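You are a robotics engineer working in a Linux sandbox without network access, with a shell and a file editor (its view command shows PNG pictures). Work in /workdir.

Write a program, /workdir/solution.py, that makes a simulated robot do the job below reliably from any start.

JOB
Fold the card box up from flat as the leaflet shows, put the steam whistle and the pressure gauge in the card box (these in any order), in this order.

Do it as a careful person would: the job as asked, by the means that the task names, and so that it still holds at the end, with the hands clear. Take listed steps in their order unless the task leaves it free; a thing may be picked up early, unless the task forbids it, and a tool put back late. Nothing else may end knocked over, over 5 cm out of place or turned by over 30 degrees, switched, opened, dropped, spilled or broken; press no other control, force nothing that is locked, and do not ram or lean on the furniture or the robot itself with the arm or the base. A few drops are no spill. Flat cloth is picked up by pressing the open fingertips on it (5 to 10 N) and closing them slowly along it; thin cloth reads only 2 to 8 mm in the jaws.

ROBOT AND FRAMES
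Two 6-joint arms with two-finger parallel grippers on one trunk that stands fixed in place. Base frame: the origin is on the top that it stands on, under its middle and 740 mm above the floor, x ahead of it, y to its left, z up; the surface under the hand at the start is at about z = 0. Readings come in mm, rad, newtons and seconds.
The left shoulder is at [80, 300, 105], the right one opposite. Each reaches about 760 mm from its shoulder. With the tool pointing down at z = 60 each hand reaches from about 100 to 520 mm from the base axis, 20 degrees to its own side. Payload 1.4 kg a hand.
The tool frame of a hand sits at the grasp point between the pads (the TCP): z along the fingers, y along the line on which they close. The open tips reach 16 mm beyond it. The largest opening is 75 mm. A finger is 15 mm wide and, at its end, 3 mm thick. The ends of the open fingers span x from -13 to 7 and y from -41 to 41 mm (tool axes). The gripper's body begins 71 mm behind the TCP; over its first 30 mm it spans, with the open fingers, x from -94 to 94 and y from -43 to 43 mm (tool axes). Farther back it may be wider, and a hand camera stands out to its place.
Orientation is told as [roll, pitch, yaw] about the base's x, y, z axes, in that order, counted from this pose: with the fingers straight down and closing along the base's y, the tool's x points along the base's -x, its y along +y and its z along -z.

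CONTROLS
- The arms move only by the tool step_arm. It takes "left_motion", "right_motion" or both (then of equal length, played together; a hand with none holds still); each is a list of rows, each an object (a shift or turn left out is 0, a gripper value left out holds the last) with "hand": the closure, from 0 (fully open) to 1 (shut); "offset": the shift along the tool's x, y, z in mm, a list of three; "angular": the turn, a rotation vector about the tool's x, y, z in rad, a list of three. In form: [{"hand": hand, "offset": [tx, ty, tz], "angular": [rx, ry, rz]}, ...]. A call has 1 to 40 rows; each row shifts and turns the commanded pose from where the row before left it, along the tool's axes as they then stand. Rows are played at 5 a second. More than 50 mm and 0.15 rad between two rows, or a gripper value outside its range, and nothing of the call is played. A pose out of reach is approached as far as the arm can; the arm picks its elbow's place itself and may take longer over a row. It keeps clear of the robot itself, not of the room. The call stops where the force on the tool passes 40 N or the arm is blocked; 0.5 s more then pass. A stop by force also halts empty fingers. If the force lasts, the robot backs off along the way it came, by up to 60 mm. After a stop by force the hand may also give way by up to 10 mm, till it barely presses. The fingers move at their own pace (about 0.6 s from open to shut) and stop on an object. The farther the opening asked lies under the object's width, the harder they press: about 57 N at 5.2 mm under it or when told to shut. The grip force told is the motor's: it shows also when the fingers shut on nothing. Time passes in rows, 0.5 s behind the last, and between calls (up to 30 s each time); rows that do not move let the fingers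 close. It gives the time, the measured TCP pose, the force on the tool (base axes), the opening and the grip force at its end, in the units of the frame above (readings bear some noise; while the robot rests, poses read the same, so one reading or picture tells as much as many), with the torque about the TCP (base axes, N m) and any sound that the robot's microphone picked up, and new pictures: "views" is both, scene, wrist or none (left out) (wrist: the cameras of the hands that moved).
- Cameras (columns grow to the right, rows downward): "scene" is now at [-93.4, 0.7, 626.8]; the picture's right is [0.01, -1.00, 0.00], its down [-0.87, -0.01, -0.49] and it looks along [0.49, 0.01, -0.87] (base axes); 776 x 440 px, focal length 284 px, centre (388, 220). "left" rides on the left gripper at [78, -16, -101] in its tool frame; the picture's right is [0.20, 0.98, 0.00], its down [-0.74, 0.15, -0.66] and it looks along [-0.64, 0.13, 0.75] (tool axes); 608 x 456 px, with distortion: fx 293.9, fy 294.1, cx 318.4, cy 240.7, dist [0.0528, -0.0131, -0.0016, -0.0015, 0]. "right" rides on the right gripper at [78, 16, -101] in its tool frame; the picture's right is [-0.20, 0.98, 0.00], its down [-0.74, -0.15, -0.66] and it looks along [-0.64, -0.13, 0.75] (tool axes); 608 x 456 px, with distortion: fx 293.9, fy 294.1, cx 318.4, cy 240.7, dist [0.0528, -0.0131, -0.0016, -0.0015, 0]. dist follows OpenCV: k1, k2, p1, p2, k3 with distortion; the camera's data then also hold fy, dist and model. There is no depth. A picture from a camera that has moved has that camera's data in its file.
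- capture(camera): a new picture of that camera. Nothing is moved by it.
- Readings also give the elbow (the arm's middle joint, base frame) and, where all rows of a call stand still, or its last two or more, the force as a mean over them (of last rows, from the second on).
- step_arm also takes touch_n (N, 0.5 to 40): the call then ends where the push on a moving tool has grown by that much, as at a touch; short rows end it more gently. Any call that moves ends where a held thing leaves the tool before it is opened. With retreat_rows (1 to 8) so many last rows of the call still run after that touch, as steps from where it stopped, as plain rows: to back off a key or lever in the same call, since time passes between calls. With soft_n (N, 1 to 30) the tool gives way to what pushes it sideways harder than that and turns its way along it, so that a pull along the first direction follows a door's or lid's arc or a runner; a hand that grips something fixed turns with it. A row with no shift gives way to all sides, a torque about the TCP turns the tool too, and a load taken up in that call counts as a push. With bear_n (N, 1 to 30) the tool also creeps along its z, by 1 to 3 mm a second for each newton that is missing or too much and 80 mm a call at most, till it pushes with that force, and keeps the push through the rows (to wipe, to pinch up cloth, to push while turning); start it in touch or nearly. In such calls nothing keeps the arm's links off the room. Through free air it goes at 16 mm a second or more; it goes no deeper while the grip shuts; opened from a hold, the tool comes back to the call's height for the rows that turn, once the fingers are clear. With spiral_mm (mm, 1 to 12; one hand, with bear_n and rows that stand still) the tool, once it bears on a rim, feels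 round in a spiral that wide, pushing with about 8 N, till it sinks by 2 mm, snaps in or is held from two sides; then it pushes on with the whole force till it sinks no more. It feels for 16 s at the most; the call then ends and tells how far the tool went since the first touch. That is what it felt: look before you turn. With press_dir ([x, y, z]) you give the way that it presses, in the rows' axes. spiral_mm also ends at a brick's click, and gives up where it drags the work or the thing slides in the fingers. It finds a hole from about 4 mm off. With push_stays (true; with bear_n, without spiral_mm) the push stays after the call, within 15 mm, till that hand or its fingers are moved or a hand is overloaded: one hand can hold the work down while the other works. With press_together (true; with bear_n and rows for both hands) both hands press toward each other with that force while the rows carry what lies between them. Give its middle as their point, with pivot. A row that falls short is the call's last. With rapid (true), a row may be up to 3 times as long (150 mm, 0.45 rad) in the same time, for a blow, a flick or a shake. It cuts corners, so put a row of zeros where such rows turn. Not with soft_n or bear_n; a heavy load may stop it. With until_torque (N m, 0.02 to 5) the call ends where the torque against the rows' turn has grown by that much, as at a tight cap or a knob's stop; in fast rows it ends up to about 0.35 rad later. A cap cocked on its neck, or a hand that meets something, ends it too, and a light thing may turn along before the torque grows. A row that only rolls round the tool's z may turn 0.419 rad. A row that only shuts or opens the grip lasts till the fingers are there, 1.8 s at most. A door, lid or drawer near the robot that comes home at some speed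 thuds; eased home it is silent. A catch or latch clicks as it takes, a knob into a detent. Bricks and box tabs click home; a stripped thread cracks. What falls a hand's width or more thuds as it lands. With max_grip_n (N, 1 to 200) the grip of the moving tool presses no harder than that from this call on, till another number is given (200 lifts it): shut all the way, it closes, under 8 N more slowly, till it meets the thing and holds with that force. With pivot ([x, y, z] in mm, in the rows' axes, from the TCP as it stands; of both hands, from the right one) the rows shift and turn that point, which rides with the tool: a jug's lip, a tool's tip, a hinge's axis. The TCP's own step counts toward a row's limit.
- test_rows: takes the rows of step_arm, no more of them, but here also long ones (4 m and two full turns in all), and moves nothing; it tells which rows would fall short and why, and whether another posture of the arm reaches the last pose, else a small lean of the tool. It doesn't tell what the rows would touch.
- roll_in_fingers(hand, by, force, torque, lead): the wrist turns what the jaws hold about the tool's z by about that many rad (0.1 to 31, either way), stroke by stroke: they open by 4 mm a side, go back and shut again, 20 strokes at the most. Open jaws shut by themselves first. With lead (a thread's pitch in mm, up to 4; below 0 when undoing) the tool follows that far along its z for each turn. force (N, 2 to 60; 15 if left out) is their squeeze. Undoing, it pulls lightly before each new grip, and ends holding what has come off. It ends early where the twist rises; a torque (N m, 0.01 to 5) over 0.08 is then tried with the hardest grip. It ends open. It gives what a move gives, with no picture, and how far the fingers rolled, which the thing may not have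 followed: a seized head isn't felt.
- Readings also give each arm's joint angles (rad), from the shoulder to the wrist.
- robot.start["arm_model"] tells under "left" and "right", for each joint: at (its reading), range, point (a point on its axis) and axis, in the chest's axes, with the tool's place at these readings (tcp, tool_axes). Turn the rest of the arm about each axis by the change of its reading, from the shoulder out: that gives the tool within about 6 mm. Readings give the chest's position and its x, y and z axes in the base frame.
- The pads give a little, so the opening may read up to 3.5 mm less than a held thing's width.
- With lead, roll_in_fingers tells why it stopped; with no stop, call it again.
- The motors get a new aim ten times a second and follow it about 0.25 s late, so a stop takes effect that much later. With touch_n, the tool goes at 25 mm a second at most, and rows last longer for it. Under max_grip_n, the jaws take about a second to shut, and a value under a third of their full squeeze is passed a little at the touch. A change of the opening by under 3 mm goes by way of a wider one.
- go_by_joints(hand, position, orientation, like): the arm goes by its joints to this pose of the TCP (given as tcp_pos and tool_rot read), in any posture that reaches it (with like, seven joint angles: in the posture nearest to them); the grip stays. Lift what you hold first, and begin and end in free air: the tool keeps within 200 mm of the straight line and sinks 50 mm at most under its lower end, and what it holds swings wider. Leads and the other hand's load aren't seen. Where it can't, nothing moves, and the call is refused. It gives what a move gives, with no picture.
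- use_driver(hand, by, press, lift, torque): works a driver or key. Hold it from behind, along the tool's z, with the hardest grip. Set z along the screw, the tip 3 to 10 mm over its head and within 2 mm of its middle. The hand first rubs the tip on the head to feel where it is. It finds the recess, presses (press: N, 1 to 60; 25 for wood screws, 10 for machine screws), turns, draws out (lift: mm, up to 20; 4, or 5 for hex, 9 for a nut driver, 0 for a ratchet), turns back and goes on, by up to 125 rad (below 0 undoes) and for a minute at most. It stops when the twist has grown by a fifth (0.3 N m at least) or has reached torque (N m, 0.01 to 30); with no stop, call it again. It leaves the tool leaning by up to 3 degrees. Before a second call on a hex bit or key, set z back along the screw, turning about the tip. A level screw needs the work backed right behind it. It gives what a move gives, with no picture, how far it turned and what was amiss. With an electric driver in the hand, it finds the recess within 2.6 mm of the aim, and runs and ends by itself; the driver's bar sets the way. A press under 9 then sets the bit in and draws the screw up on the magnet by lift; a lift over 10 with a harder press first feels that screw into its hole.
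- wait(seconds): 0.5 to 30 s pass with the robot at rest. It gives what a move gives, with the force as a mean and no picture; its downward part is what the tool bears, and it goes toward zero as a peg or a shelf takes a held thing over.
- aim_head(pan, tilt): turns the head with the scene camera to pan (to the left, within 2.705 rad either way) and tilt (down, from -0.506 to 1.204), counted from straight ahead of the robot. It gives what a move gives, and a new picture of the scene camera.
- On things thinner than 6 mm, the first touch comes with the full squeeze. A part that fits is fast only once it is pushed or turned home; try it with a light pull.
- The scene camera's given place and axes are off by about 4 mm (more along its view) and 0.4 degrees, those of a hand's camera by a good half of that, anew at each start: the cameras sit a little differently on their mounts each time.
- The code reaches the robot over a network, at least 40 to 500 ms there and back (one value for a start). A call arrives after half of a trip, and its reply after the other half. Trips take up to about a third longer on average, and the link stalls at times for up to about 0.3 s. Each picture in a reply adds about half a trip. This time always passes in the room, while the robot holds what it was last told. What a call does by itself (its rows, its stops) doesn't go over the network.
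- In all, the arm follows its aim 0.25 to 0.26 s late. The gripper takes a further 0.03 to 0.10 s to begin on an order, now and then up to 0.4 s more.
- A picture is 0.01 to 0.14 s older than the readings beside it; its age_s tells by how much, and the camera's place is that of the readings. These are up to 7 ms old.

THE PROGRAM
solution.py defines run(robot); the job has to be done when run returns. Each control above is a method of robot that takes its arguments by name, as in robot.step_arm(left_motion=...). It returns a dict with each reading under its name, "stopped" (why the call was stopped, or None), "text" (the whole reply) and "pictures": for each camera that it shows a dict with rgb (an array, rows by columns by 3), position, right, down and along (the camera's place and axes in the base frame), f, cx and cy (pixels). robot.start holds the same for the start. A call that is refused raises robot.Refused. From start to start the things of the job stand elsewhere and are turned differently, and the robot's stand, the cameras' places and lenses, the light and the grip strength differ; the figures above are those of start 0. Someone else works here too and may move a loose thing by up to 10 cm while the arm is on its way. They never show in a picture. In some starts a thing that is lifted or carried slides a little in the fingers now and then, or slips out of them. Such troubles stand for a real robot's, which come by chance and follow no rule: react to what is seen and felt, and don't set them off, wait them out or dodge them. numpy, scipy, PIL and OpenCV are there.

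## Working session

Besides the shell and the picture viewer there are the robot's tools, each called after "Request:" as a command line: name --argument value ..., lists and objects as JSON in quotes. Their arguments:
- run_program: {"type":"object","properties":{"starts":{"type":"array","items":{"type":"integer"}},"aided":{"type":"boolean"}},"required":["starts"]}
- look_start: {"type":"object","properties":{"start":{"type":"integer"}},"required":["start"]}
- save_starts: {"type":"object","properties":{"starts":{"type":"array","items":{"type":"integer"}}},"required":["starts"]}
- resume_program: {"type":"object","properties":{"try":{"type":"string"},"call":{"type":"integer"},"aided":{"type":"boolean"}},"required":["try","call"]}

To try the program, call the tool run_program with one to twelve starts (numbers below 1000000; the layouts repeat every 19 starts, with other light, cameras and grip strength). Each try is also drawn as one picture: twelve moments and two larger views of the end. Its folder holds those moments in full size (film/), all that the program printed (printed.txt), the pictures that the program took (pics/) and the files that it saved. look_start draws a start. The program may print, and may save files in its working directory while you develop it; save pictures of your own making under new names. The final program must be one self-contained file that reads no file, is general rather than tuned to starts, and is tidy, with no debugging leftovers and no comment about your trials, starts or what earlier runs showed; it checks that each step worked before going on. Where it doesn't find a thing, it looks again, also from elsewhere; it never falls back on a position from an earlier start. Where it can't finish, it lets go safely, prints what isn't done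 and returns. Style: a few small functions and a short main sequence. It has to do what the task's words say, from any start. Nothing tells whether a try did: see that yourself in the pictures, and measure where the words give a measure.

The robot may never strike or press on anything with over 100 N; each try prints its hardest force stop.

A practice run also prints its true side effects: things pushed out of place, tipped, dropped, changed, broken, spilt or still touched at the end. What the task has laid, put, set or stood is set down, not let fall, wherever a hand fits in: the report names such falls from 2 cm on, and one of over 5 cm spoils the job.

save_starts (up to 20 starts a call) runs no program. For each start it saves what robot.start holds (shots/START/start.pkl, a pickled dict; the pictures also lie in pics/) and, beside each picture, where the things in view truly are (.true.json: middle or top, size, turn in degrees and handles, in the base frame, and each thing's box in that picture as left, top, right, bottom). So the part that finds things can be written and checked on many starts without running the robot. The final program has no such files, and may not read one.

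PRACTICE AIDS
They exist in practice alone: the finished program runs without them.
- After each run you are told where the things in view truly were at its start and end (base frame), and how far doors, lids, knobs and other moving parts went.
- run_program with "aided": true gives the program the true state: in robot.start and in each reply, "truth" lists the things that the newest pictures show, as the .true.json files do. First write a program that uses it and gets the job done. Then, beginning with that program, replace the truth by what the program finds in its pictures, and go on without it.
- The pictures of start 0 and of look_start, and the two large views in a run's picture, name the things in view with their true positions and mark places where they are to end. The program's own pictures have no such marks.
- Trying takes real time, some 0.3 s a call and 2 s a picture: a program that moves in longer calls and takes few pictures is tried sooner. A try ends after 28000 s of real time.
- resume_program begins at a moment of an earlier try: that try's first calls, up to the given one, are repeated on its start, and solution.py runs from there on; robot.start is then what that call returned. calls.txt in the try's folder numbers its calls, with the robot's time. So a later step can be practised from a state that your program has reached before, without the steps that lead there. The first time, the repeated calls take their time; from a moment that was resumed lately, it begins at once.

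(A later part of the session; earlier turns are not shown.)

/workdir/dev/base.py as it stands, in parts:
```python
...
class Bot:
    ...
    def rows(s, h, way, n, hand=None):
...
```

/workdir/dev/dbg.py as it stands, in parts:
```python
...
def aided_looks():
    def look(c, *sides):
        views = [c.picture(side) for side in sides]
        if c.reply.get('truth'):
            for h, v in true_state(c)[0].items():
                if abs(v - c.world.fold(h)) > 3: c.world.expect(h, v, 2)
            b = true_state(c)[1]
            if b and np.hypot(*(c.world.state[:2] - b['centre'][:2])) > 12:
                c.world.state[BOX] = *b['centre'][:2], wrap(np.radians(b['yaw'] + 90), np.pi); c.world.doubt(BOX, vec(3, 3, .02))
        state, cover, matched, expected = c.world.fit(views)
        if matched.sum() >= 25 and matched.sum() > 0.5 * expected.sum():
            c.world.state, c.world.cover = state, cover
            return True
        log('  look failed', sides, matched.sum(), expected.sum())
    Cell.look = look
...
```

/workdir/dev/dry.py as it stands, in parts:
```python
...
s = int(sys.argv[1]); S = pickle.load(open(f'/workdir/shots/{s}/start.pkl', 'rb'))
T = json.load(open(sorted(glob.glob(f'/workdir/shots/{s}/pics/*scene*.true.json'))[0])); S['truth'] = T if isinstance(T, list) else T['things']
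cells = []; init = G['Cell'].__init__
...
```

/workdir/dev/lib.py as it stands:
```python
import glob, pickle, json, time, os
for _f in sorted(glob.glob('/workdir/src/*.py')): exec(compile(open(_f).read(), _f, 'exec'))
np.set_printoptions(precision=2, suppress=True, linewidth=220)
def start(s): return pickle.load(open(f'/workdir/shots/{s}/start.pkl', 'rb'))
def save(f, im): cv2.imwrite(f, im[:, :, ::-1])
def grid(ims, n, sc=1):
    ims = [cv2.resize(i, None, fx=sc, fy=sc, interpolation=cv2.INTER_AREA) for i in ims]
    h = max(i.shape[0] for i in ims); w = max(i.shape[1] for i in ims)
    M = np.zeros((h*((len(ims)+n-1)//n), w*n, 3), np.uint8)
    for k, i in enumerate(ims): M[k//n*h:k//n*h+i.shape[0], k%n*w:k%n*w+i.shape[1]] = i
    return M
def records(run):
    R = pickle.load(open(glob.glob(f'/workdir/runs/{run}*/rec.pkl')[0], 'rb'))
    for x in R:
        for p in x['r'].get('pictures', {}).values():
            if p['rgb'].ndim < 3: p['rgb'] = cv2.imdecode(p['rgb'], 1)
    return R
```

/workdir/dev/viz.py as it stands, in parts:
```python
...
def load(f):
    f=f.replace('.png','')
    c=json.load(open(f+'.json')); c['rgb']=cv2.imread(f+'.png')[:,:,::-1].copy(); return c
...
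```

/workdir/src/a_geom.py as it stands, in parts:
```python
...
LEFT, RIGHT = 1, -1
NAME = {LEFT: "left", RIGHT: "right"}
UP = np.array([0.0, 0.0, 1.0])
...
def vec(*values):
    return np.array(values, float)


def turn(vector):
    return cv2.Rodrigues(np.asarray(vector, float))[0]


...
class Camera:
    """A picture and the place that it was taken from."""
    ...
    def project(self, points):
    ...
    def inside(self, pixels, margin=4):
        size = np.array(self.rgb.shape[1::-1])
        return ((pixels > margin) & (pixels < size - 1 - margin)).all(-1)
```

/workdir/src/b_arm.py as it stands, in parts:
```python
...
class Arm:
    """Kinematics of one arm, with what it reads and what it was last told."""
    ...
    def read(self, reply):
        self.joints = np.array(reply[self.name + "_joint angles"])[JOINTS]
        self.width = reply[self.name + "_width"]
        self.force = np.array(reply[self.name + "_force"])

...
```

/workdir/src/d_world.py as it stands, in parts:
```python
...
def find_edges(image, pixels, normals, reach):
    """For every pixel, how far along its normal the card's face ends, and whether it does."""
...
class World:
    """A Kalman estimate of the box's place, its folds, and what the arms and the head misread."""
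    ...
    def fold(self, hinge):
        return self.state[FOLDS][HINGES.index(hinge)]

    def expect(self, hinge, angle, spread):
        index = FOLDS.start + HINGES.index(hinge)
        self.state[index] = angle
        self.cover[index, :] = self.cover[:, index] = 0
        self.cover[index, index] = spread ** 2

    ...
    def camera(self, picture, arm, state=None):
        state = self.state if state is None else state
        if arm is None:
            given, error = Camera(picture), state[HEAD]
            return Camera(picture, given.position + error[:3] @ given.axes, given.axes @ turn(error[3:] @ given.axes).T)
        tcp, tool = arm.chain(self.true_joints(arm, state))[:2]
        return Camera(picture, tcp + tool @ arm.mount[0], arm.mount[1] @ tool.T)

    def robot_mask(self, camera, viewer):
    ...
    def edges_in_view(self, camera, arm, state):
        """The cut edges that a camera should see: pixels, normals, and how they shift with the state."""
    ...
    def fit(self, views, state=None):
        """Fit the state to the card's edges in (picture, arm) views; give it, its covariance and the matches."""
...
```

View /tmp/m.png

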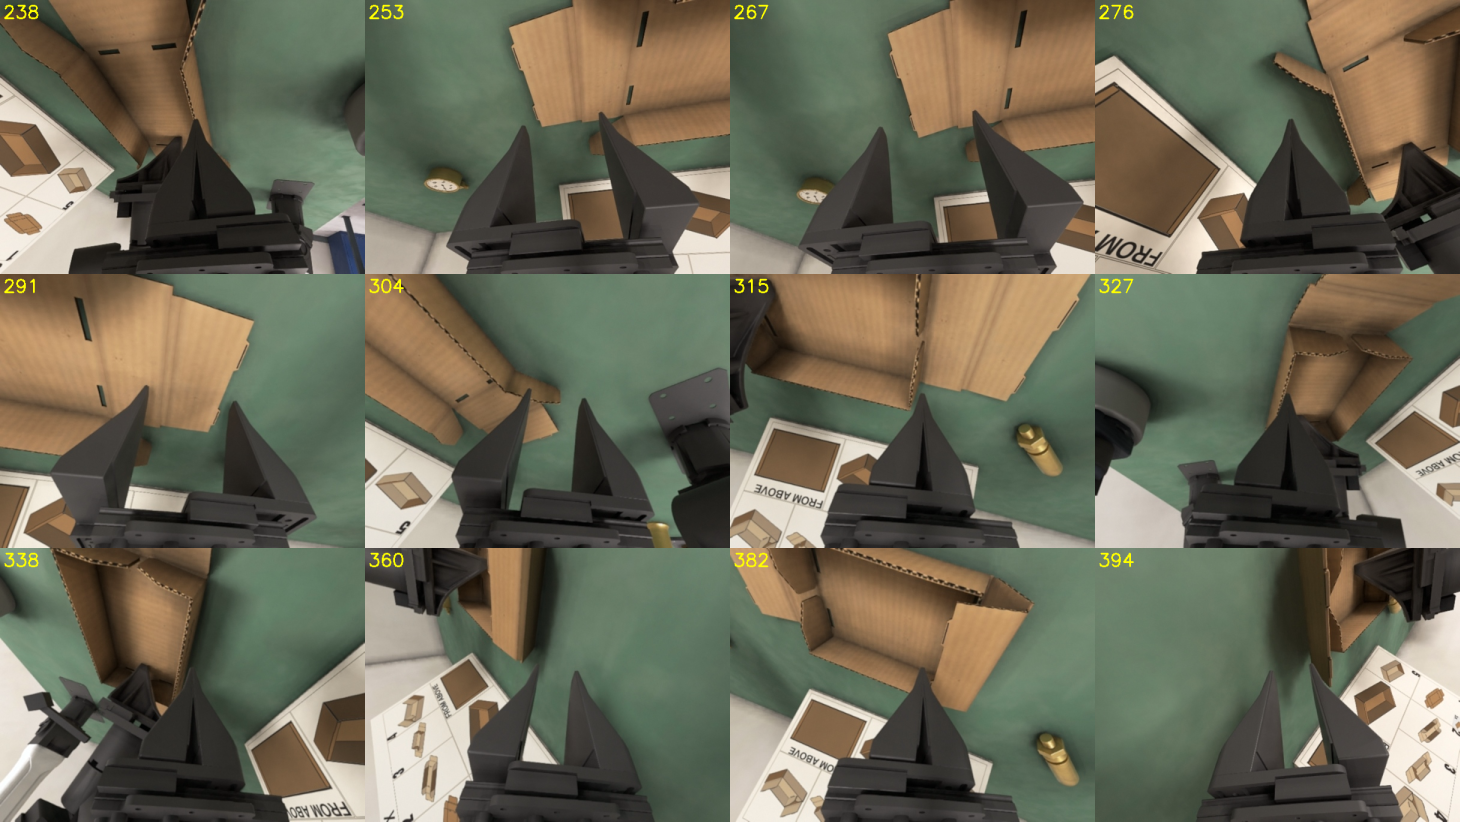

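```bash
cd /workdir && for R in runs/043*; do echo $R; grep -B1 -A1 -E 'force on the tool|out of reach|blocked|EXC' $R/log.txt | sed 's/ EST.*//' | cut -c1-175; done | head -70; grep -c 'look failed' runs/043*/log.txt; grep -h 'look failed' runs/043*/log.txt | sort | uniq -c | sort -k5 | head -50 | awk '{printf "%s ", $0} END {print ""}' | sed 's/look failed//g; s/  */ /g'
```

```text
runs/043_start0
runs/043_start10
[hard] 551s #369 | l (-9,89,7) e(-1,0,1) F(-2,9,6) w=10 | N=89 F=91 efl=90 enr=87 efr=87 ol=91 tl=72 il=108 ir=17 box=263,-1,3,87,1
[stopped in row 2 (right hand): the force on the tool passed ] 552s #370 | l (-9,89,6) e(0,0,0) F(1,1,-1) w=18 | N=89 F=91 efl=90 enr=87 efr=87 ol=90 tl=70 il=108 ir=17 box=26
[free recovered] 558s #377 | N=89 F=90 enl=89 efl=88 enr=87 efr=87 ol=52 tl=52 il=64 ir=17 box=263,-3,2,87,0
runs/043_start12
[free] 47s #34 | r (69,-2,57) e(-1,1,-0) F(-0,1,0) w=58 | F=10 box=265,1,2,-86,0
[stopped in row 12 (right hand): the force on the tool passed] 58s #42 | r (79,-4,8) e(0,0,0) F(0,1,1) w=54 | F=11 box=265,1,2,-87,0
[free recovered] 63s #48 | F=11 box=263,1,2,-87,0
--
[free] 109s #78 | r (88,-1,49) e(-2,0,0) F(-2,-1,-1) w=70 | F=32 box=254,3,2,-86,0
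[stopped in row 11 (right hand): the force on the tool passed] 120s #85 | r (76,-0,7) e(0,0,0) F(-0,0,1) w=45 | F=32 box=255,2,2,-86,0
[free recovered] 124s #91 | F=32 box=253,2,2,-86,0
runs/043_start13
[gripped] 34s #28 | r (81,2,3) e(2,2,1) F(2,0,12) w=59 |  box=268,-2,2,93,0
[stopped in row 3 (right hand): the force on the tool passed ] 36s #29 | r (82,1,4) e(0,0,0) F(-1,-0,0) w=53 |  box=267,-2,2,93,0
[free recovered] 40s #35 |  box=264,-2,2,93,0
runs/043_start3
[hard] 551s #325 | l (-7,91,11) e(1,-1,5) F(-2,11,8) w=10 | N=92 F=90 efl=90 enr=82 efr=88 ol=91 tl=66 il=114 or=3 ir=10 box=252,-3,5,92,2
[stopped in row 1 (right hand): the force on the tool passed ] 552s #326 | l (-6,90,7) e(0,0,0) F(1,-0,-1) w=18 | N=92 F=90 efl=90 enr=82 efr=88 ol=90 tl=61 il=113 ir=10 box=2
  look failed (1, -1, None) 144 414
--
[stopped in row 4 (left hand): the held t] 567s #338 | l (-5,68,94) e(1,3,11) F(1,1,0) w=0 | N=91 F=90 enl=88 enr=82 efr=87 ol=54 il=70 or=2 ir=13 box=246,185,2,60,0
[stopped in row 11 (left hand): the force on the tool passed ] 572s #341 | r (283,-386,109) e(0,0,0) F(0,-0,0) w=0 | N=92 F=91 enl=89 enr=82 efr=87 ol=68 tl=18 il=103 or=2 ir=
[free recovered] 575s #347 | N=92 F=91 enl=88 efl=91 enr=82 efr=87 ol=52 tl=10 il=70 or=2 ir=13 box=240,175,2,61,0
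runs/043_start9
[gripped] 114s #84 | r (77,0,2) e(0,0,0) F(-0,1,12) w=47 | F=34 box=257,-3,2,-90,0
[stopped in row 2 (right hand): the force on the tool passed ] 116s #86 | r (76,0,4) e(0,0,0) F(1,-0,2) w=43 | F=39 box=257,-3,2,-90,0
[free recovered] 120s #92 | F=33 box=253,-3,2,-89,0
--
[free] 144s #110 | r (71,0,65) e(1,-0,-3) F(-1,-1,-1) w=40 | F=70 box=253,-3,2,-89,0
[stopped in row 12 (right hand): the force on the tool passed] 158s #119 | r (-86,-0,3) e(0,0,0) F(-2,0,3) w=52 | F=69 box=252,-3,2,-89,0
[free recovered] 162s #125 | F=69 box=254,-3,2,-89,0
runs/043_start0/log.txt:7
runs/043_start10/log.txt:9
runs/043_start12/log.txt:10
runs/043_start13/log.txt:7
runs/043_start3/log.txt:6
runs/043_start9/log.txt:7
 1 (1, -1, None) 144 414 1 (None,) 114 290 1 (-1,) 29 135 1 (-1,) 35 167 1 (-1,) 36 108 1 (-1,) 40 110 1 (-1,) 40 129 1 (1,) 40 145 1 (1,) 44 112 1 (1,) 44 115 1 (-1,) 44 124 1 (1,) 46 127 1 (1,) 47 165 1 (-1,) 49 109 1 (-1,) 49 132 1 (1,) 50 120 1 (-1,) 50 126 1 (-1,) 50 134 1 (-1,) 50 153 1 (1,) 50 162 1 (-1,) 52 160 1 (1,) 54 155 1 (1,) 54 188 1 (1,) 56 119 1 (1,) 58 129 1 (1,) 58 142 1 (1,) 58 198 1 (None,) 58 239 1 (1,) 59 122 1 (1,) 61 124 1 (1,) 61 203 1 (1,) 69 158 1 (-1,) 70 140 1 (1,) 73 201 1 (-1,) 74 154 1 (1,) 74 185 1 (-1,) 75 180 1 (-1,) 76 187 1 (-1,) 78 181 1 (1,) 82 188 1 (-1,) 84 190 1 (-1,) 85 175 1 (1,) 91 188 1 (1,) 92 184 1 (-1, None) 117 329 1 (-1, None) 156 353 
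```

```bash
cd /workdir && cat > /tmp/a.py <<'E'
exec(open('/workdir/dev/lib.py').read())
ims=[]
for s in range(19):
    S=start(s); T=json.load(open(sorted(glob.glob(f'/workdir/shots/{s}/pics/*scene*.true.json'))[0]))
    for cam in ('left','right'):
        T=json.load(open(sorted(glob.glob(f'/workdir/shots/{s}/pics/*{cam}*.true.json'))[0])); T=T if isinstance(T,list) else T['things']
        for t in T:
            if t['name'] in('steam whistle','pressure gauge'):
                l,tp,r,b=t['box']; cx,cy=(l+r)//2,(tp+b)//2
                im=np.pad(S['pictures'][cam]['rgb'],((90,90),(90,90),(0,0)))[cy:cy+180,cx:cx+180]
                im=cv2.resize(im,None,fx=1.5,fy=1.5,interpolation=cv2.INTER_CUBIC); cv2.putText(im,f"{s} {t['yaw']}",(3,15),0,.5,(255,255,0)); ims.append(im)
print(len(ims)); save('/tmp/m.png',grid(ims[:15],5))
save('/tmp/n.png',grid([start(s)['pictures']['scene']['rgb'] for s in (4,5,6,11,16,17)],2,0.9))
E
python3 /tmp/a.py
```

```text
Traceback (most recent call last):
  File "/tmp/a.py", line 9, in <module>
    l,tp,r,b=t['box']; cx,cy=(l+r)//2,(tp+b)//2
             ~^^^^^^^
KeyError: 'box'
```

View /tmp/m.png

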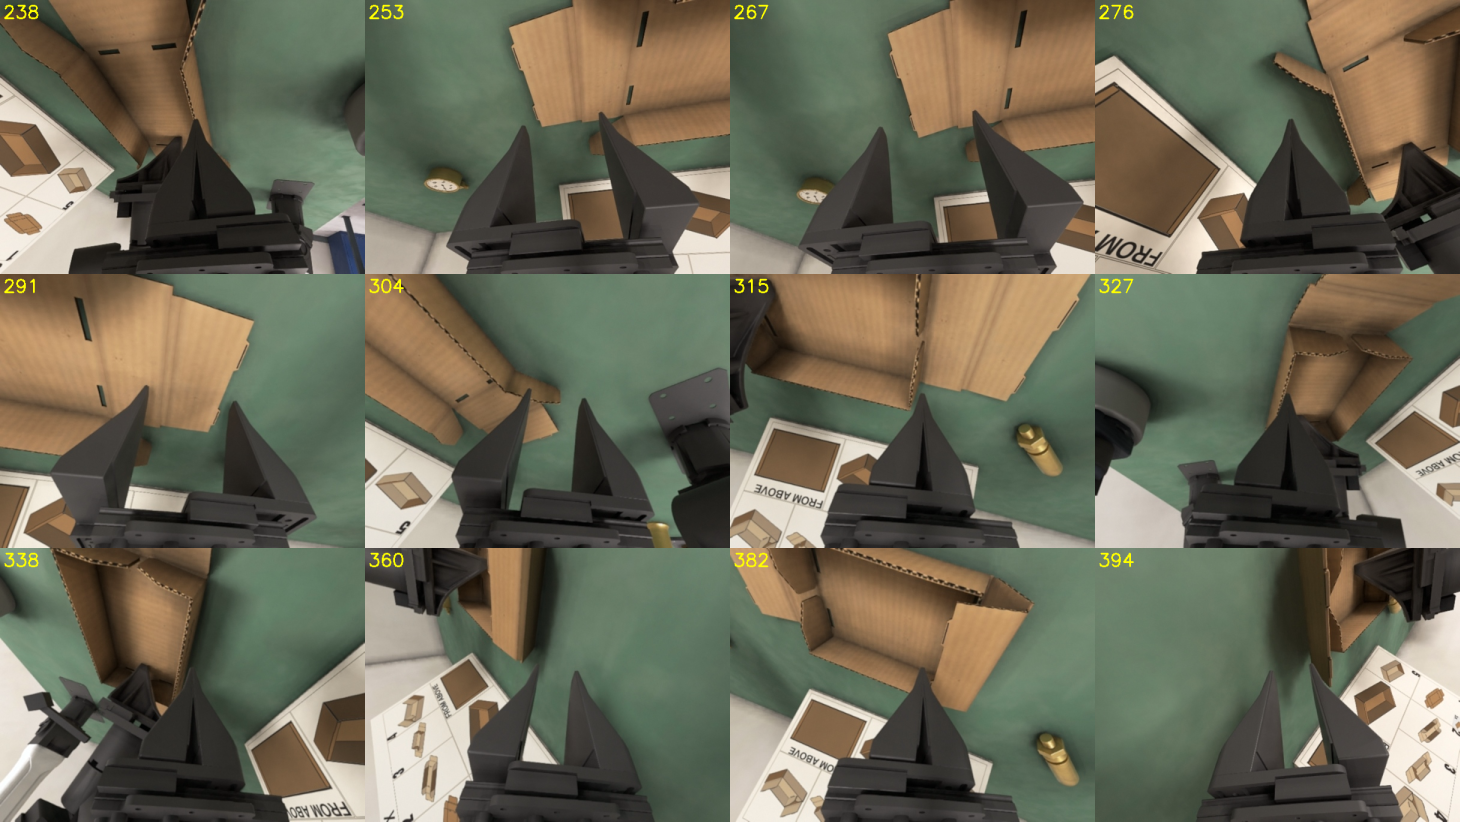

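View /tmp/n.png

```text
The path /tmp/n.png does not exist. Please provide a valid path.
```

```bash
cd /workdir && sed -i "s/if t\['name'\] in('steam whistle','pressure gauge'):/if t['name'] in('steam whistle','pressure gauge') and 'box' in t:/" /tmp/a.py && python3 /tmp/a.py
```

```text
Traceback (most recent call last):
  File "/tmp/a.py", line 11, in <module>
    im=cv2.resize(im,None,fx=1.5,fy=1.5,interpolation=cv2.INTER_CUBIC); cv2.putText(im,f"{s} {t['yaw']}",(3,15),0,.5,(255,255,0)); ims.append(im)
cv2.error: OpenCV(4.12.0) /io/opencv/modules/imgproc/src/resize.cpp:4208: error: (-215:Assertion failed) !ssize.empty() in function 'resize'
```

View /tmp/m.png

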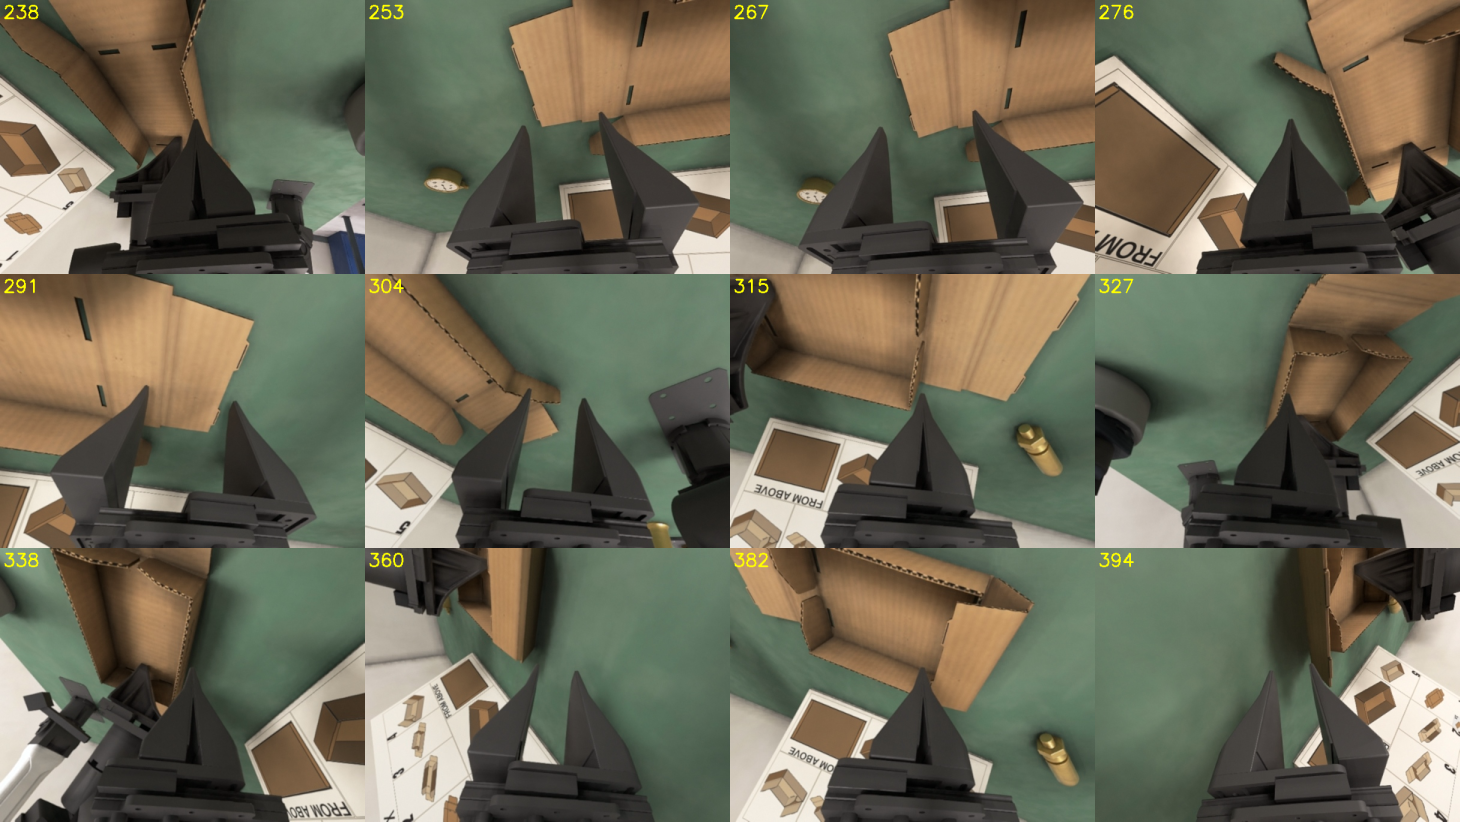

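View /tmp/n.png

```text
The path /tmp/n.png does not exist. Please provide a valid path.
```

```bash
cd /workdir && cat > /tmp/a.py <<'E'
exec(open('/workdir/dev/lib.py').read())
out={'steam whistle':[],'pressure gauge':[]}
def add(p,t,tag):
    cam=Camera(p); c=vec(*t['centre']); d=(c-cam.position)@cam.axes[2]; px=cam.project(c)
    if d>0 and cam.inside(px,70):
        r=int(75*294/d); cx,cy=px.astype(int)
        im=np.pad(p['rgb'],((r,r),(r,r),(0,0)))[cy:cy+2*r,cx:cx+2*r]
        im=cv2.resize(im,(260,260),interpolation=cv2.INTER_CUBIC); cv2.putText(im,f"{tag} {t['yaw']}",(3,15),0,.5,(255,255,0))
        a=np.radians(t['yaw'])
        for v,col in ((vec(np.cos(a),np.sin(a),0),(255,0,0)),(vec(-np.sin(a),np.cos(a),0),(0,255,255))):
            q=(cam.project(c+25*v)-px)*130/r+130; cv2.line(im,(130,130),tuple(q.astype(int)),col,1)
        out[t['name']].append((d,im,tag))
for s in range(19):
    S=start(s)
    T=json.load(open(sorted(glob.glob(f'/workdir/shots/{s}/pics/*scene*.true.json'))[0])); T=T if isinstance(T,list) else T['things']
    for cam in ('left','right'):
        for t in T:
            if t['name'] in out: add(S['pictures'][cam],t,f's{s}')
for run in ('043_start12','043_start3','043_start9'):
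    for x in records(run):
        if x['name']=='capture':
            k,p=list(x['r']['pictures'].items())[0]
            for t in x['r'].get('truth',[]):
                if t['name'] in out and k!='scene': add(p,t,run[-2:]+'_'+str(x['n']))
ims=[]
for k,v in out.items():
    v.sort(key=lambda a:a[0]); print(k,len(v)); ims+=[a[1] for a in v[:20:2]]
save('/tmp/m.png',grid(ims,5))
save('/tmp/n.png',grid([start(s)['pictures']['scene']['rgb'] for s in (4,5,6,11,16,17)],2,0.9)); print('ok')
E
python3 /tmp/a.py
```

```text
steam whistle 123
pressure gauge 70
ok
```

View /tmp/m.png

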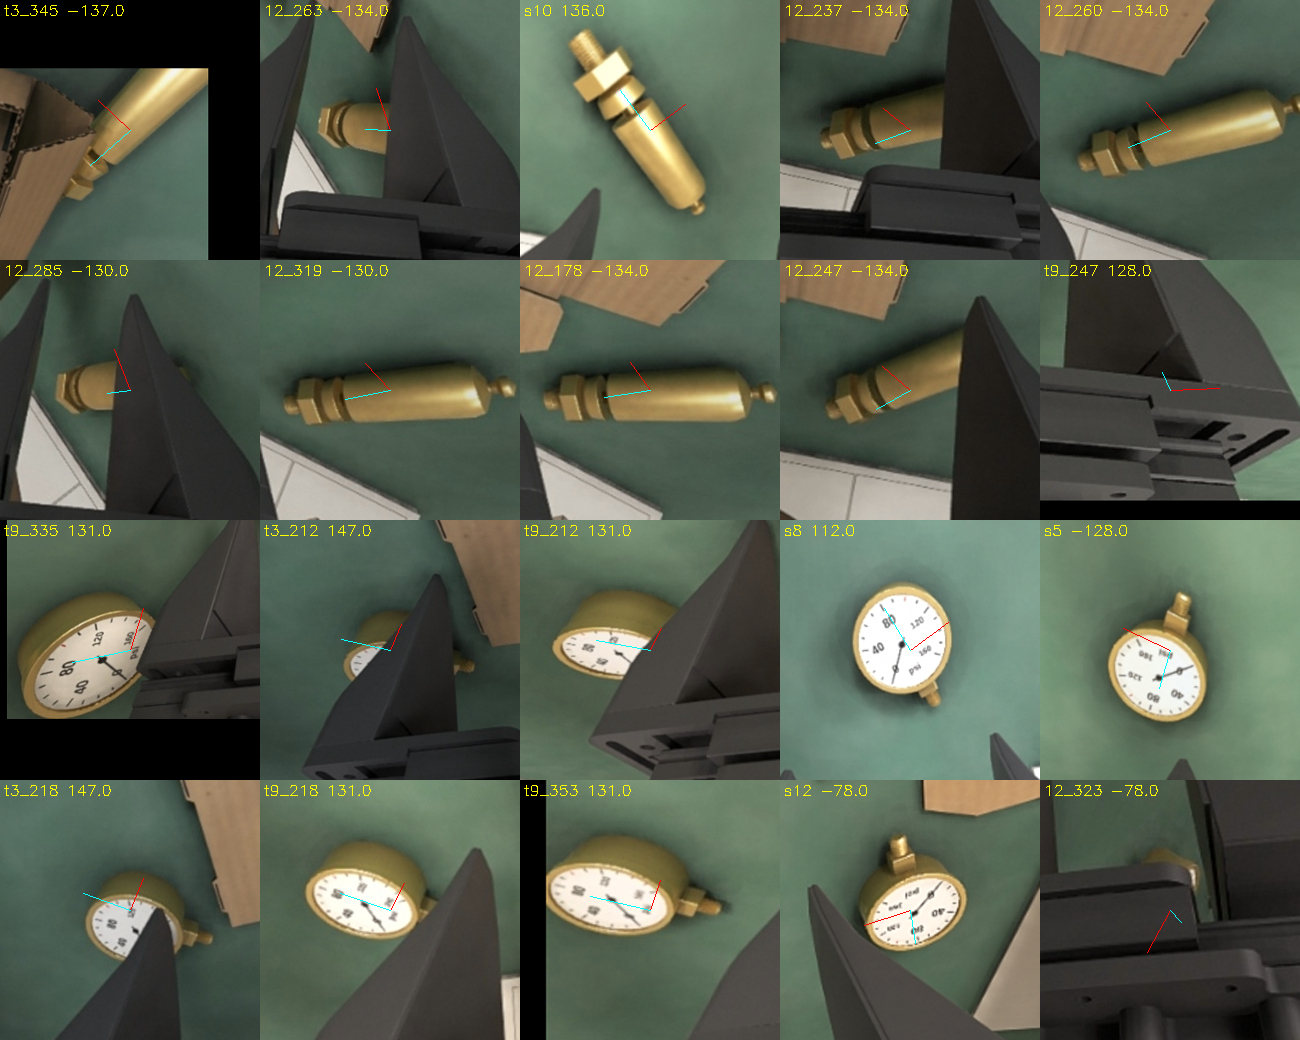

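View /tmp/n.png

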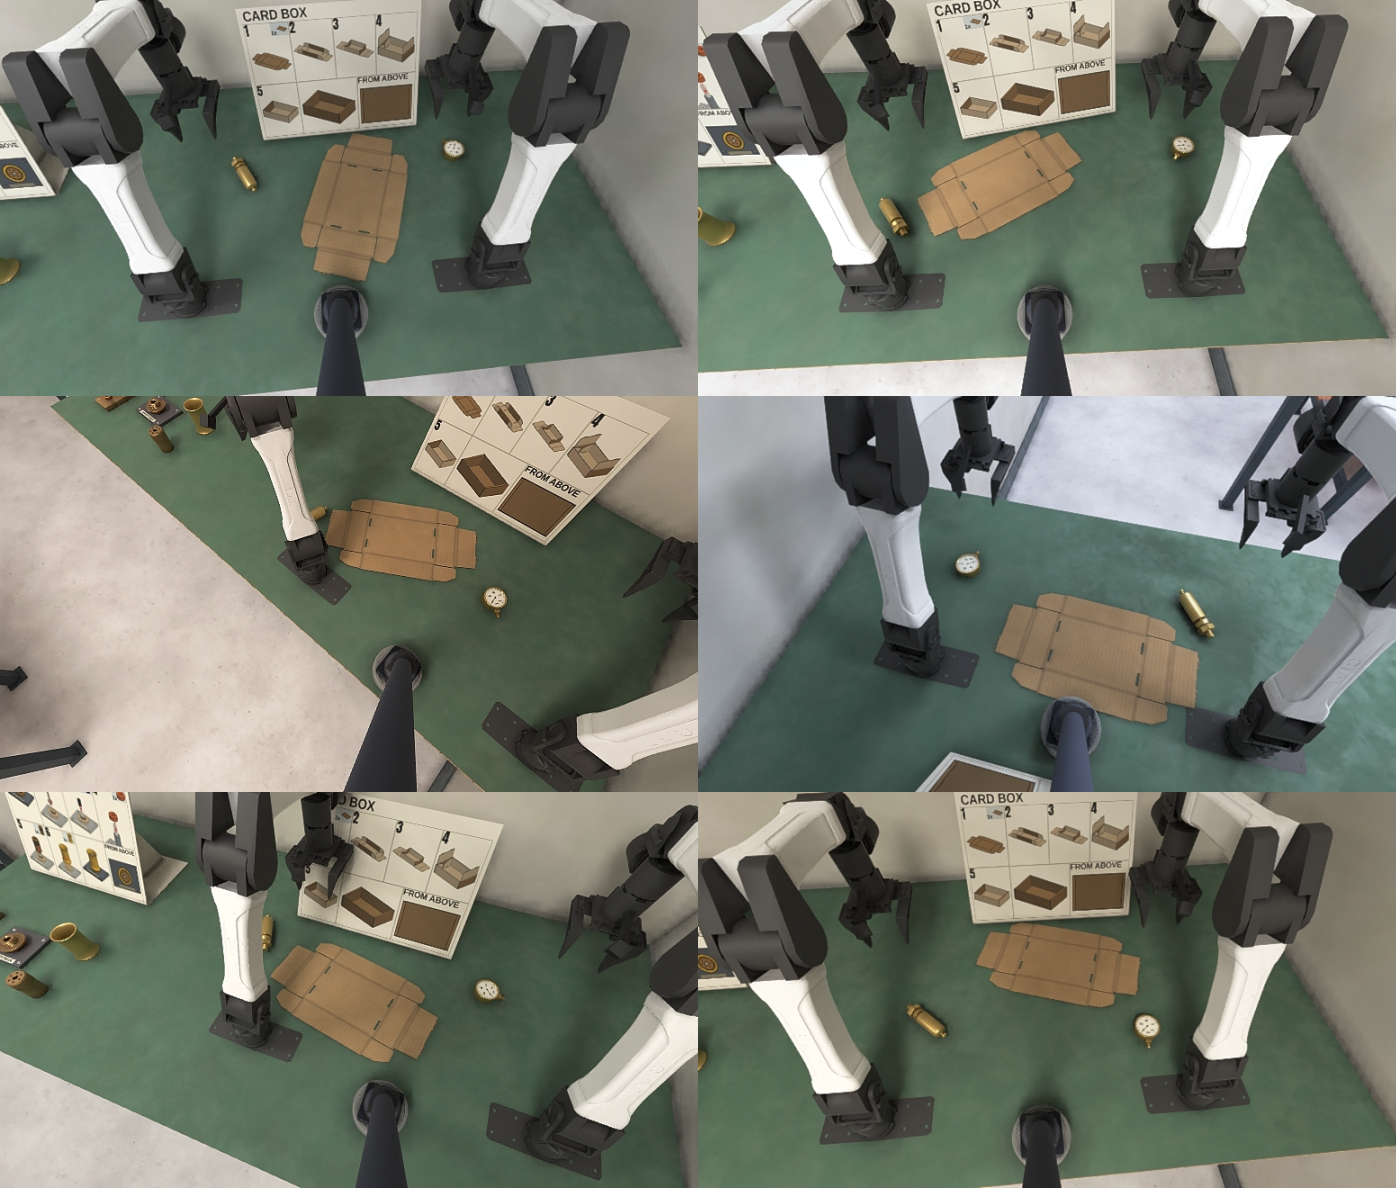

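Request:
save_starts --starts '[19,20,21,22,23,24,25,26,27,28,29,30,31,32,33,34,35,36,37]'

```text
shots/19: start.pkl, pics/000_scene.true.json, pics/000_right.true.json, pics/000_left.true.json
shots/20: start.pkl, pics/000_scene.true.json, pics/000_right.true.json, pics/000_left.true.json
shots/21: start.pkl, pics/000_scene.true.json, pics/000_right.true.json, pics/000_left.true.json
shots/22: start.pkl, pics/000_scene.true.json, pics/000_right.true.json, pics/000_left.true.json
shots/23: start.pkl, pics/000_scene.true.json, pics/000_right.true.json, pics/000_left.true.json
shots/24: start.pkl, pics/000_scene.true.json, pics/000_right.true.json, pics/000_left.true.json
shots/25: start.pkl, pics/000_scene.true.json, pics/000_right.true.json, pics/000_left.true.json
shots/26: start.pkl, pics/000_scene.true.json, pics/000_right.true.json, pics/000_left.true.json
shots/27: start.pkl, pics/000_scene.true.json, pics/000_right.true.json, pics/000_left.true.json
shots/28: start.pkl, pics/000_scene.true.json, pics/000_right.true.json, pics/000_left.true.json
shots/29: start.pkl, pics/000_scene.true.json, pics/000_right.true.json, pics/000_left.true.json
shots/30: start.pkl, pics/000_scene.true.json, pics/000_right.true.json, pics/000_left.true.json
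shots/31: start.pkl, pics/000_scene.true.json, pics/000_right.true.json, pics/000_left.true.json
shots/32: start.pkl, pics/000_scene.true.json, pics/000_right.true.json, pics/000_left.true.json
shots/33: start.pkl, pics/000_scene.true.json, pics/000_right.true.json, pics/000_left.true.json
shots/34: start.pkl, pics/000_scene.true.json, pics/000_right.true.json, pics/000_left.true.json
shots/35: start.pkl, pics/000_scene.true.json, pics/000_right.true.json, pics/000_left.true.json
shots/36: start.pkl, pics/000_scene.true.json, pics/000_right.true.json, pics/000_left.true.json
shots/37: start.pkl, pics/000_scene.true.json, pics/000_right.true.json, pics/000_left.true.json
```

```bash
cd /workdir && cat >> dev/lib.py <<'E'
def truth(s, cam='scene'):
    T = json.load(open(sorted(glob.glob(f'/workdir/shots/{s}/pics/*{cam}*.true.json'))[0])); return {t['name']: t for t in (T if isinstance(T, list) else T['things'])}
E
cat > /tmp/a.py <<'E'
exec(open('/workdir/dev/lib.py').read())
def samp(p,pts):
    cam=Camera(p); px=cam.project(pts); px=px[cam.inside(px)].round().astype(int)
    if len(px)<10: return None
    rgb=cv2.GaussianBlur(p['rgb'],(0,0),.8)[px[:,1],px[:,0]]
    h=cv2.cvtColor(rgb[None].astype(np.float32)/255,cv2.COLOR_RGB2HSV)[0]
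    h=h[h[:,2]>.2]
    return None if len(h)<10 else (np.percentile(h[:,0],(15,50,85)).round(), np.median(h[:,1]).round(2), np.median(h[:,2]).round(2))
rng=np.random.default_rng(0); rows={}
for s in range(38):
    S=start(s); T=truth(s)
    for cam in ('scene','left','right'):
        for name,half,z,off in (('card box',(80,50),3,0),('steam whistle',(6,25),24,-10),('pressure gauge',(10,10),23,9)):
            if name not in T or name not in truth(s,cam): continue
            t=T[name]; pts=np.c_[rng.uniform(-1,1,(200,2))*half+(0,off),np.zeros(200)]@turn(UP*np.radians(t['yaw'])).T+(*t['centre'][:2],z)
            r=samp(S['pictures'][cam],pts)
            if r: rows.setdefault((name,cam=='scene'),[]).append(np.r_[r[0],r[1],r[2]])
        if cam=='scene':
            r=samp(S['pictures'][cam],np.c_[rng.uniform(-40,20,200),rng.uniform(100,150,200),np.zeros(200)]); rows.setdefault(('table',True),[]).append(np.r_[r[0],r[1],r[2]])
        else:
            r=samp(S['pictures'][cam],np.c_[rng.uniform(330,380,200),rng.uniform(380,450,200)*(1 if cam=='left' else -1),np.zeros(200)])
            if r: rows.setdefault(('table',False),[]).append(np.r_[r[0],r[1],r[2]])
for k,v in rows.items():
    v=np.array(v); print(k,len(v)); print(np.percentile(v,(0,8,50,92,100),axis=0).T)
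for s in range(19,38): t=truth(s); print(s,t['card box']['centre'][:2],t.get('box leaflet',{}).get('centre'),t.get('box leaflet',{}).get('yaw'),np.round(start(s)['head pan, tilt'],2),end=' | ')
print(truth(0)['box leaflet'])
E
python3 /tmp/a.py
```

```text
Traceback (most recent call last):
  File "/tmp/a.py", line 19, in <module>
    r=samp(S['pictures'][cam],np.c_[rng.uniform(-40,20,200),rng.uniform(100,150,200),np.zeros(200)]); rows.setdefault(('table',True),[]).append(np.r_[r[0],r[1],r[2]])
                                                                                                                                                      ~^^^
TypeError: 'NoneType' object is not subscriptable
```

```bash
cd /workdir && sed -i "s/np.zeros(200)\]); rows.setdefault(('table',True)/np.zeros(200)])\n            if r: rows.setdefault(('table',True)/" /tmp/a.py && python3 /tmp/a.py
```

```text
('card box', True) 38
[[27.   28.   31.   33.   36.  ]
 [28.   29.   31.   33.   36.  ]
 [28.   29.   32.   34.   37.  ]
 [ 0.34  0.39  0.44  0.49  0.52]
 [ 0.4   0.49  0.56  0.69  0.73]]
('steam whistle', True) 38
[[ 34.    35.    39.    45.08  55.  ]
 [ 36.    36.    40.    48.16  76.  ]
 [ 36.    37.    41.    56.16 102.  ]
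 [  0.2    0.38   0.5    0.55   0.56]
 [  0.39   0.47   0.57   0.78   0.88]]
('pressure gauge', True) 38
[[ 27.    29.92  41.    51.36 153.  ]
 [ 29.    30.    41.    60.   180.  ]
 [ 30.    31.96  42.    64.12 180.  ]
 [  0.02   0.05   0.13   0.2    0.22]
 [  0.66   0.69   0.8    0.89   0.98]]
('table', True) 37
[[ 94.   104.   125.   145.12 157.  ]
 [ 98.   107.   127.   147.12 159.  ]
 [101.   110.76 129.   149.12 160.  ]
 [  0.16   0.17   0.2    0.23   0.25]
 [  0.36   0.39   0.45   0.51   0.55]]
('steam whistle', False) 24
[[ 36.    37.    40.    45.    84.  ]
 [ 37.    38.84  43.    57.52 118.  ]
 [ 38.    42.    57.    79.04 120.  ]
 [  0.2    0.26   0.48   0.54   0.55]
 [  0.33   0.49   0.83   0.99   1.  ]]
('table', False) 76
[[ 39.    94.   120.   143.   154.  ]
 [ 48.   102.   124.   146.   154.  ]
 [ 99.   108.   127.5  148.   156.  ]
 [  0.17   0.18   0.21   0.24   0.43]
 [  0.35   0.4    0.54   0.67   0.73]]
('card box', False) 6
[[30.   30.   31.5  34.4  36.  ]
 [30.   30.4  32.   34.8  36.  ]
 [31.   31.   33.   35.4  37.  ]
 [ 0.44  0.44  0.47  0.5   0.5 ]
 [ 0.66  0.68  0.73  0.81  0.81]]
('pressure gauge', False) 16
[[  0.     0.    36.5   58.2   60.  ]
 [  0.    16.    44.5   80.4  135.  ]
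 [ 30.    41.2   60.   228.   240.  ]
 [  0.     0.     0.02   0.11   0.13]
 [  0.85   0.88   0.99   1.     1.  ]]
19 [286.0, -50.0] [605.0, 37.0, 133.0] -88.0 [-0.14  1.09] | 20 [372.0, -99.0] [609.0, -69.0, 133.0] -95.0 [-0.21  1.05] | 21 [336.0, -112.0] [608.0, -60.0, 133.0] -85.0 [-0.22  0.8 ] | 22 [313.0, 13.0] [590.0, 96.0, 133.0] -87.0 [0.1  0.84] | 23 [265.0, -60.0] [568.0, -34.0, 133.0] -88.0 [0.01 1.1 ] | 24 [319.0, 90.0] None None [0.13 1.08] | 25 [282.0, 194.0] [594.0, 107.0, 133.0] -88.0 [0.65 0.89] | 26 [302.0, 149.0] [618.0, 121.0, 133.0] -93.0 [0.37 1.01] | 27 [213.0, -106.0] [578.0, 8.0, 133.0] -90.0 [-0.04  1.09] | 28 [280.0, -25.0] [498.0, -62.0, 133.0] -90.0 [-0.05  1.02] | 29 [266.0, -48.0] [588.0, 1.0, 133.0] -91.0 [-0.16  1.13] | 30 [155.0, -22.0] None None [0.18 1.14] | 31 [315.0, -48.0] [554.0, 96.0, 133.0] -97.0 [0.15 1.  ] | 32 [237.0, 11.0] [587.0, 146.0, 133.0] -80.0 [0.06 0.92] | 33 [260.0, 81.0] [570.0, -34.0, 133.0] -71.0 [0.13 1.01] | 34 [233.0, 8.0] [488.0, -70.0, 133.0] -92.0 [0.11 1.08] | 35 [217.0, 136.0] [497.0, 149.0, 133.0] -90.0 [0.48 1.03] | 36 [398.0, -71.0] [637.0, -69.0, 133.0] -91.0 [0.24 0.98] | 37 [234.0, 42.0] [575.0, -37.0, 133.0] -102.0 [-0.01  1.16] | {'name': 'box leaflet', 'centre': [605.0, 37.0, 133.0], 'size': [420.0, 193.0, 265.0], 'yaw': -88.0, 'tilt': 0, 'foot_top_z': [0.0, 265.0], 'box': [291, 25, 462, 149]}
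```

```bash
cd /workdir && cat >> dev/lib.py <<'E'
def looks(run):
    """Groups of captures in a recorded run: (cell as it stood, views, true folds, true box, call number)."""
    R = records(run); s = int(run.split('start')[1]); out = []; group = []
    for x in R + [dict(name='end')]:
        if x['name'] == 'capture' and not any(list(x['r']['pictures']) == list(g['r']['pictures']) for g in group): group.append(x); continue
        if group:
            g = group[0]; arms = {k: Arm.__new__(Arm) for k in NAME}
            for k in NAME: vars(arms[k]).update(g['arms'][k])
            w = World(arms); w.state, w.cover = g['state'].copy(), g['cover'].copy()
            views = [(p, {'left': arms[LEFT], 'right': arms[RIGHT]}.get(k)) for y in group for k, p in y['r']['pictures'].items()]
            f = {}
            for y in group: f.update(y['true'][0])
            out.append((w, views, f, group[-1]['true'][1], g['n']))
        group = [x] if x['name'] == 'capture' else []
    return out
def overlay(w, view, state):
    p, arm = view; cam = w.camera(p, arm, state); im = p['rgb'].copy()
    px, nm, J, own = w.edges_in_view(cam, arm, state)
    if len(px):
        off, good = find_edges(cv2.GaussianBlur(p['rgb'].astype(np.float32), (0, 0), .7), px, nm, np.full(len(px), 2.5)); m = w.robot_mask(cam, arm)
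        for q, o, g in zip(px, off, good):
            q = tuple(q.round().astype(int))
            if not m[q[1], q[0]]: cv2.circle(im, q, 1, (0, 255, 255) if g and abs(o) < 1.3 else (255, 0, 0), -1)
    return im
E
cat > /tmp/a.py <<'E'
exec(open('/workdir/dev/lib.py').read())
ims=[]; ts=[]
for w,views,f,b,n in looks('043_start12'):
    for h,v in f.items():
        if abs(v-w.fold(h))>3: w.expect(h,v,2)
    t=time.time(); st,cov,m,e=w.fit(views); ts.append(time.time()-t)
    if m.sum()<0.52*e.sum():
        im=overlay(w,views[0],st); cv2.putText(im,f'{n} {m.sum()}/{e.sum()}',(5,30),0,1,(255,255,0),2); ims.append(im[:330])
print(len(ims),np.mean(ts),len(ts)); save('/tmp/m.png',grid(ims[:9],3,0.85))
E
python3 /tmp/a.py
```

```text
11 0.10793066687054104 72
```

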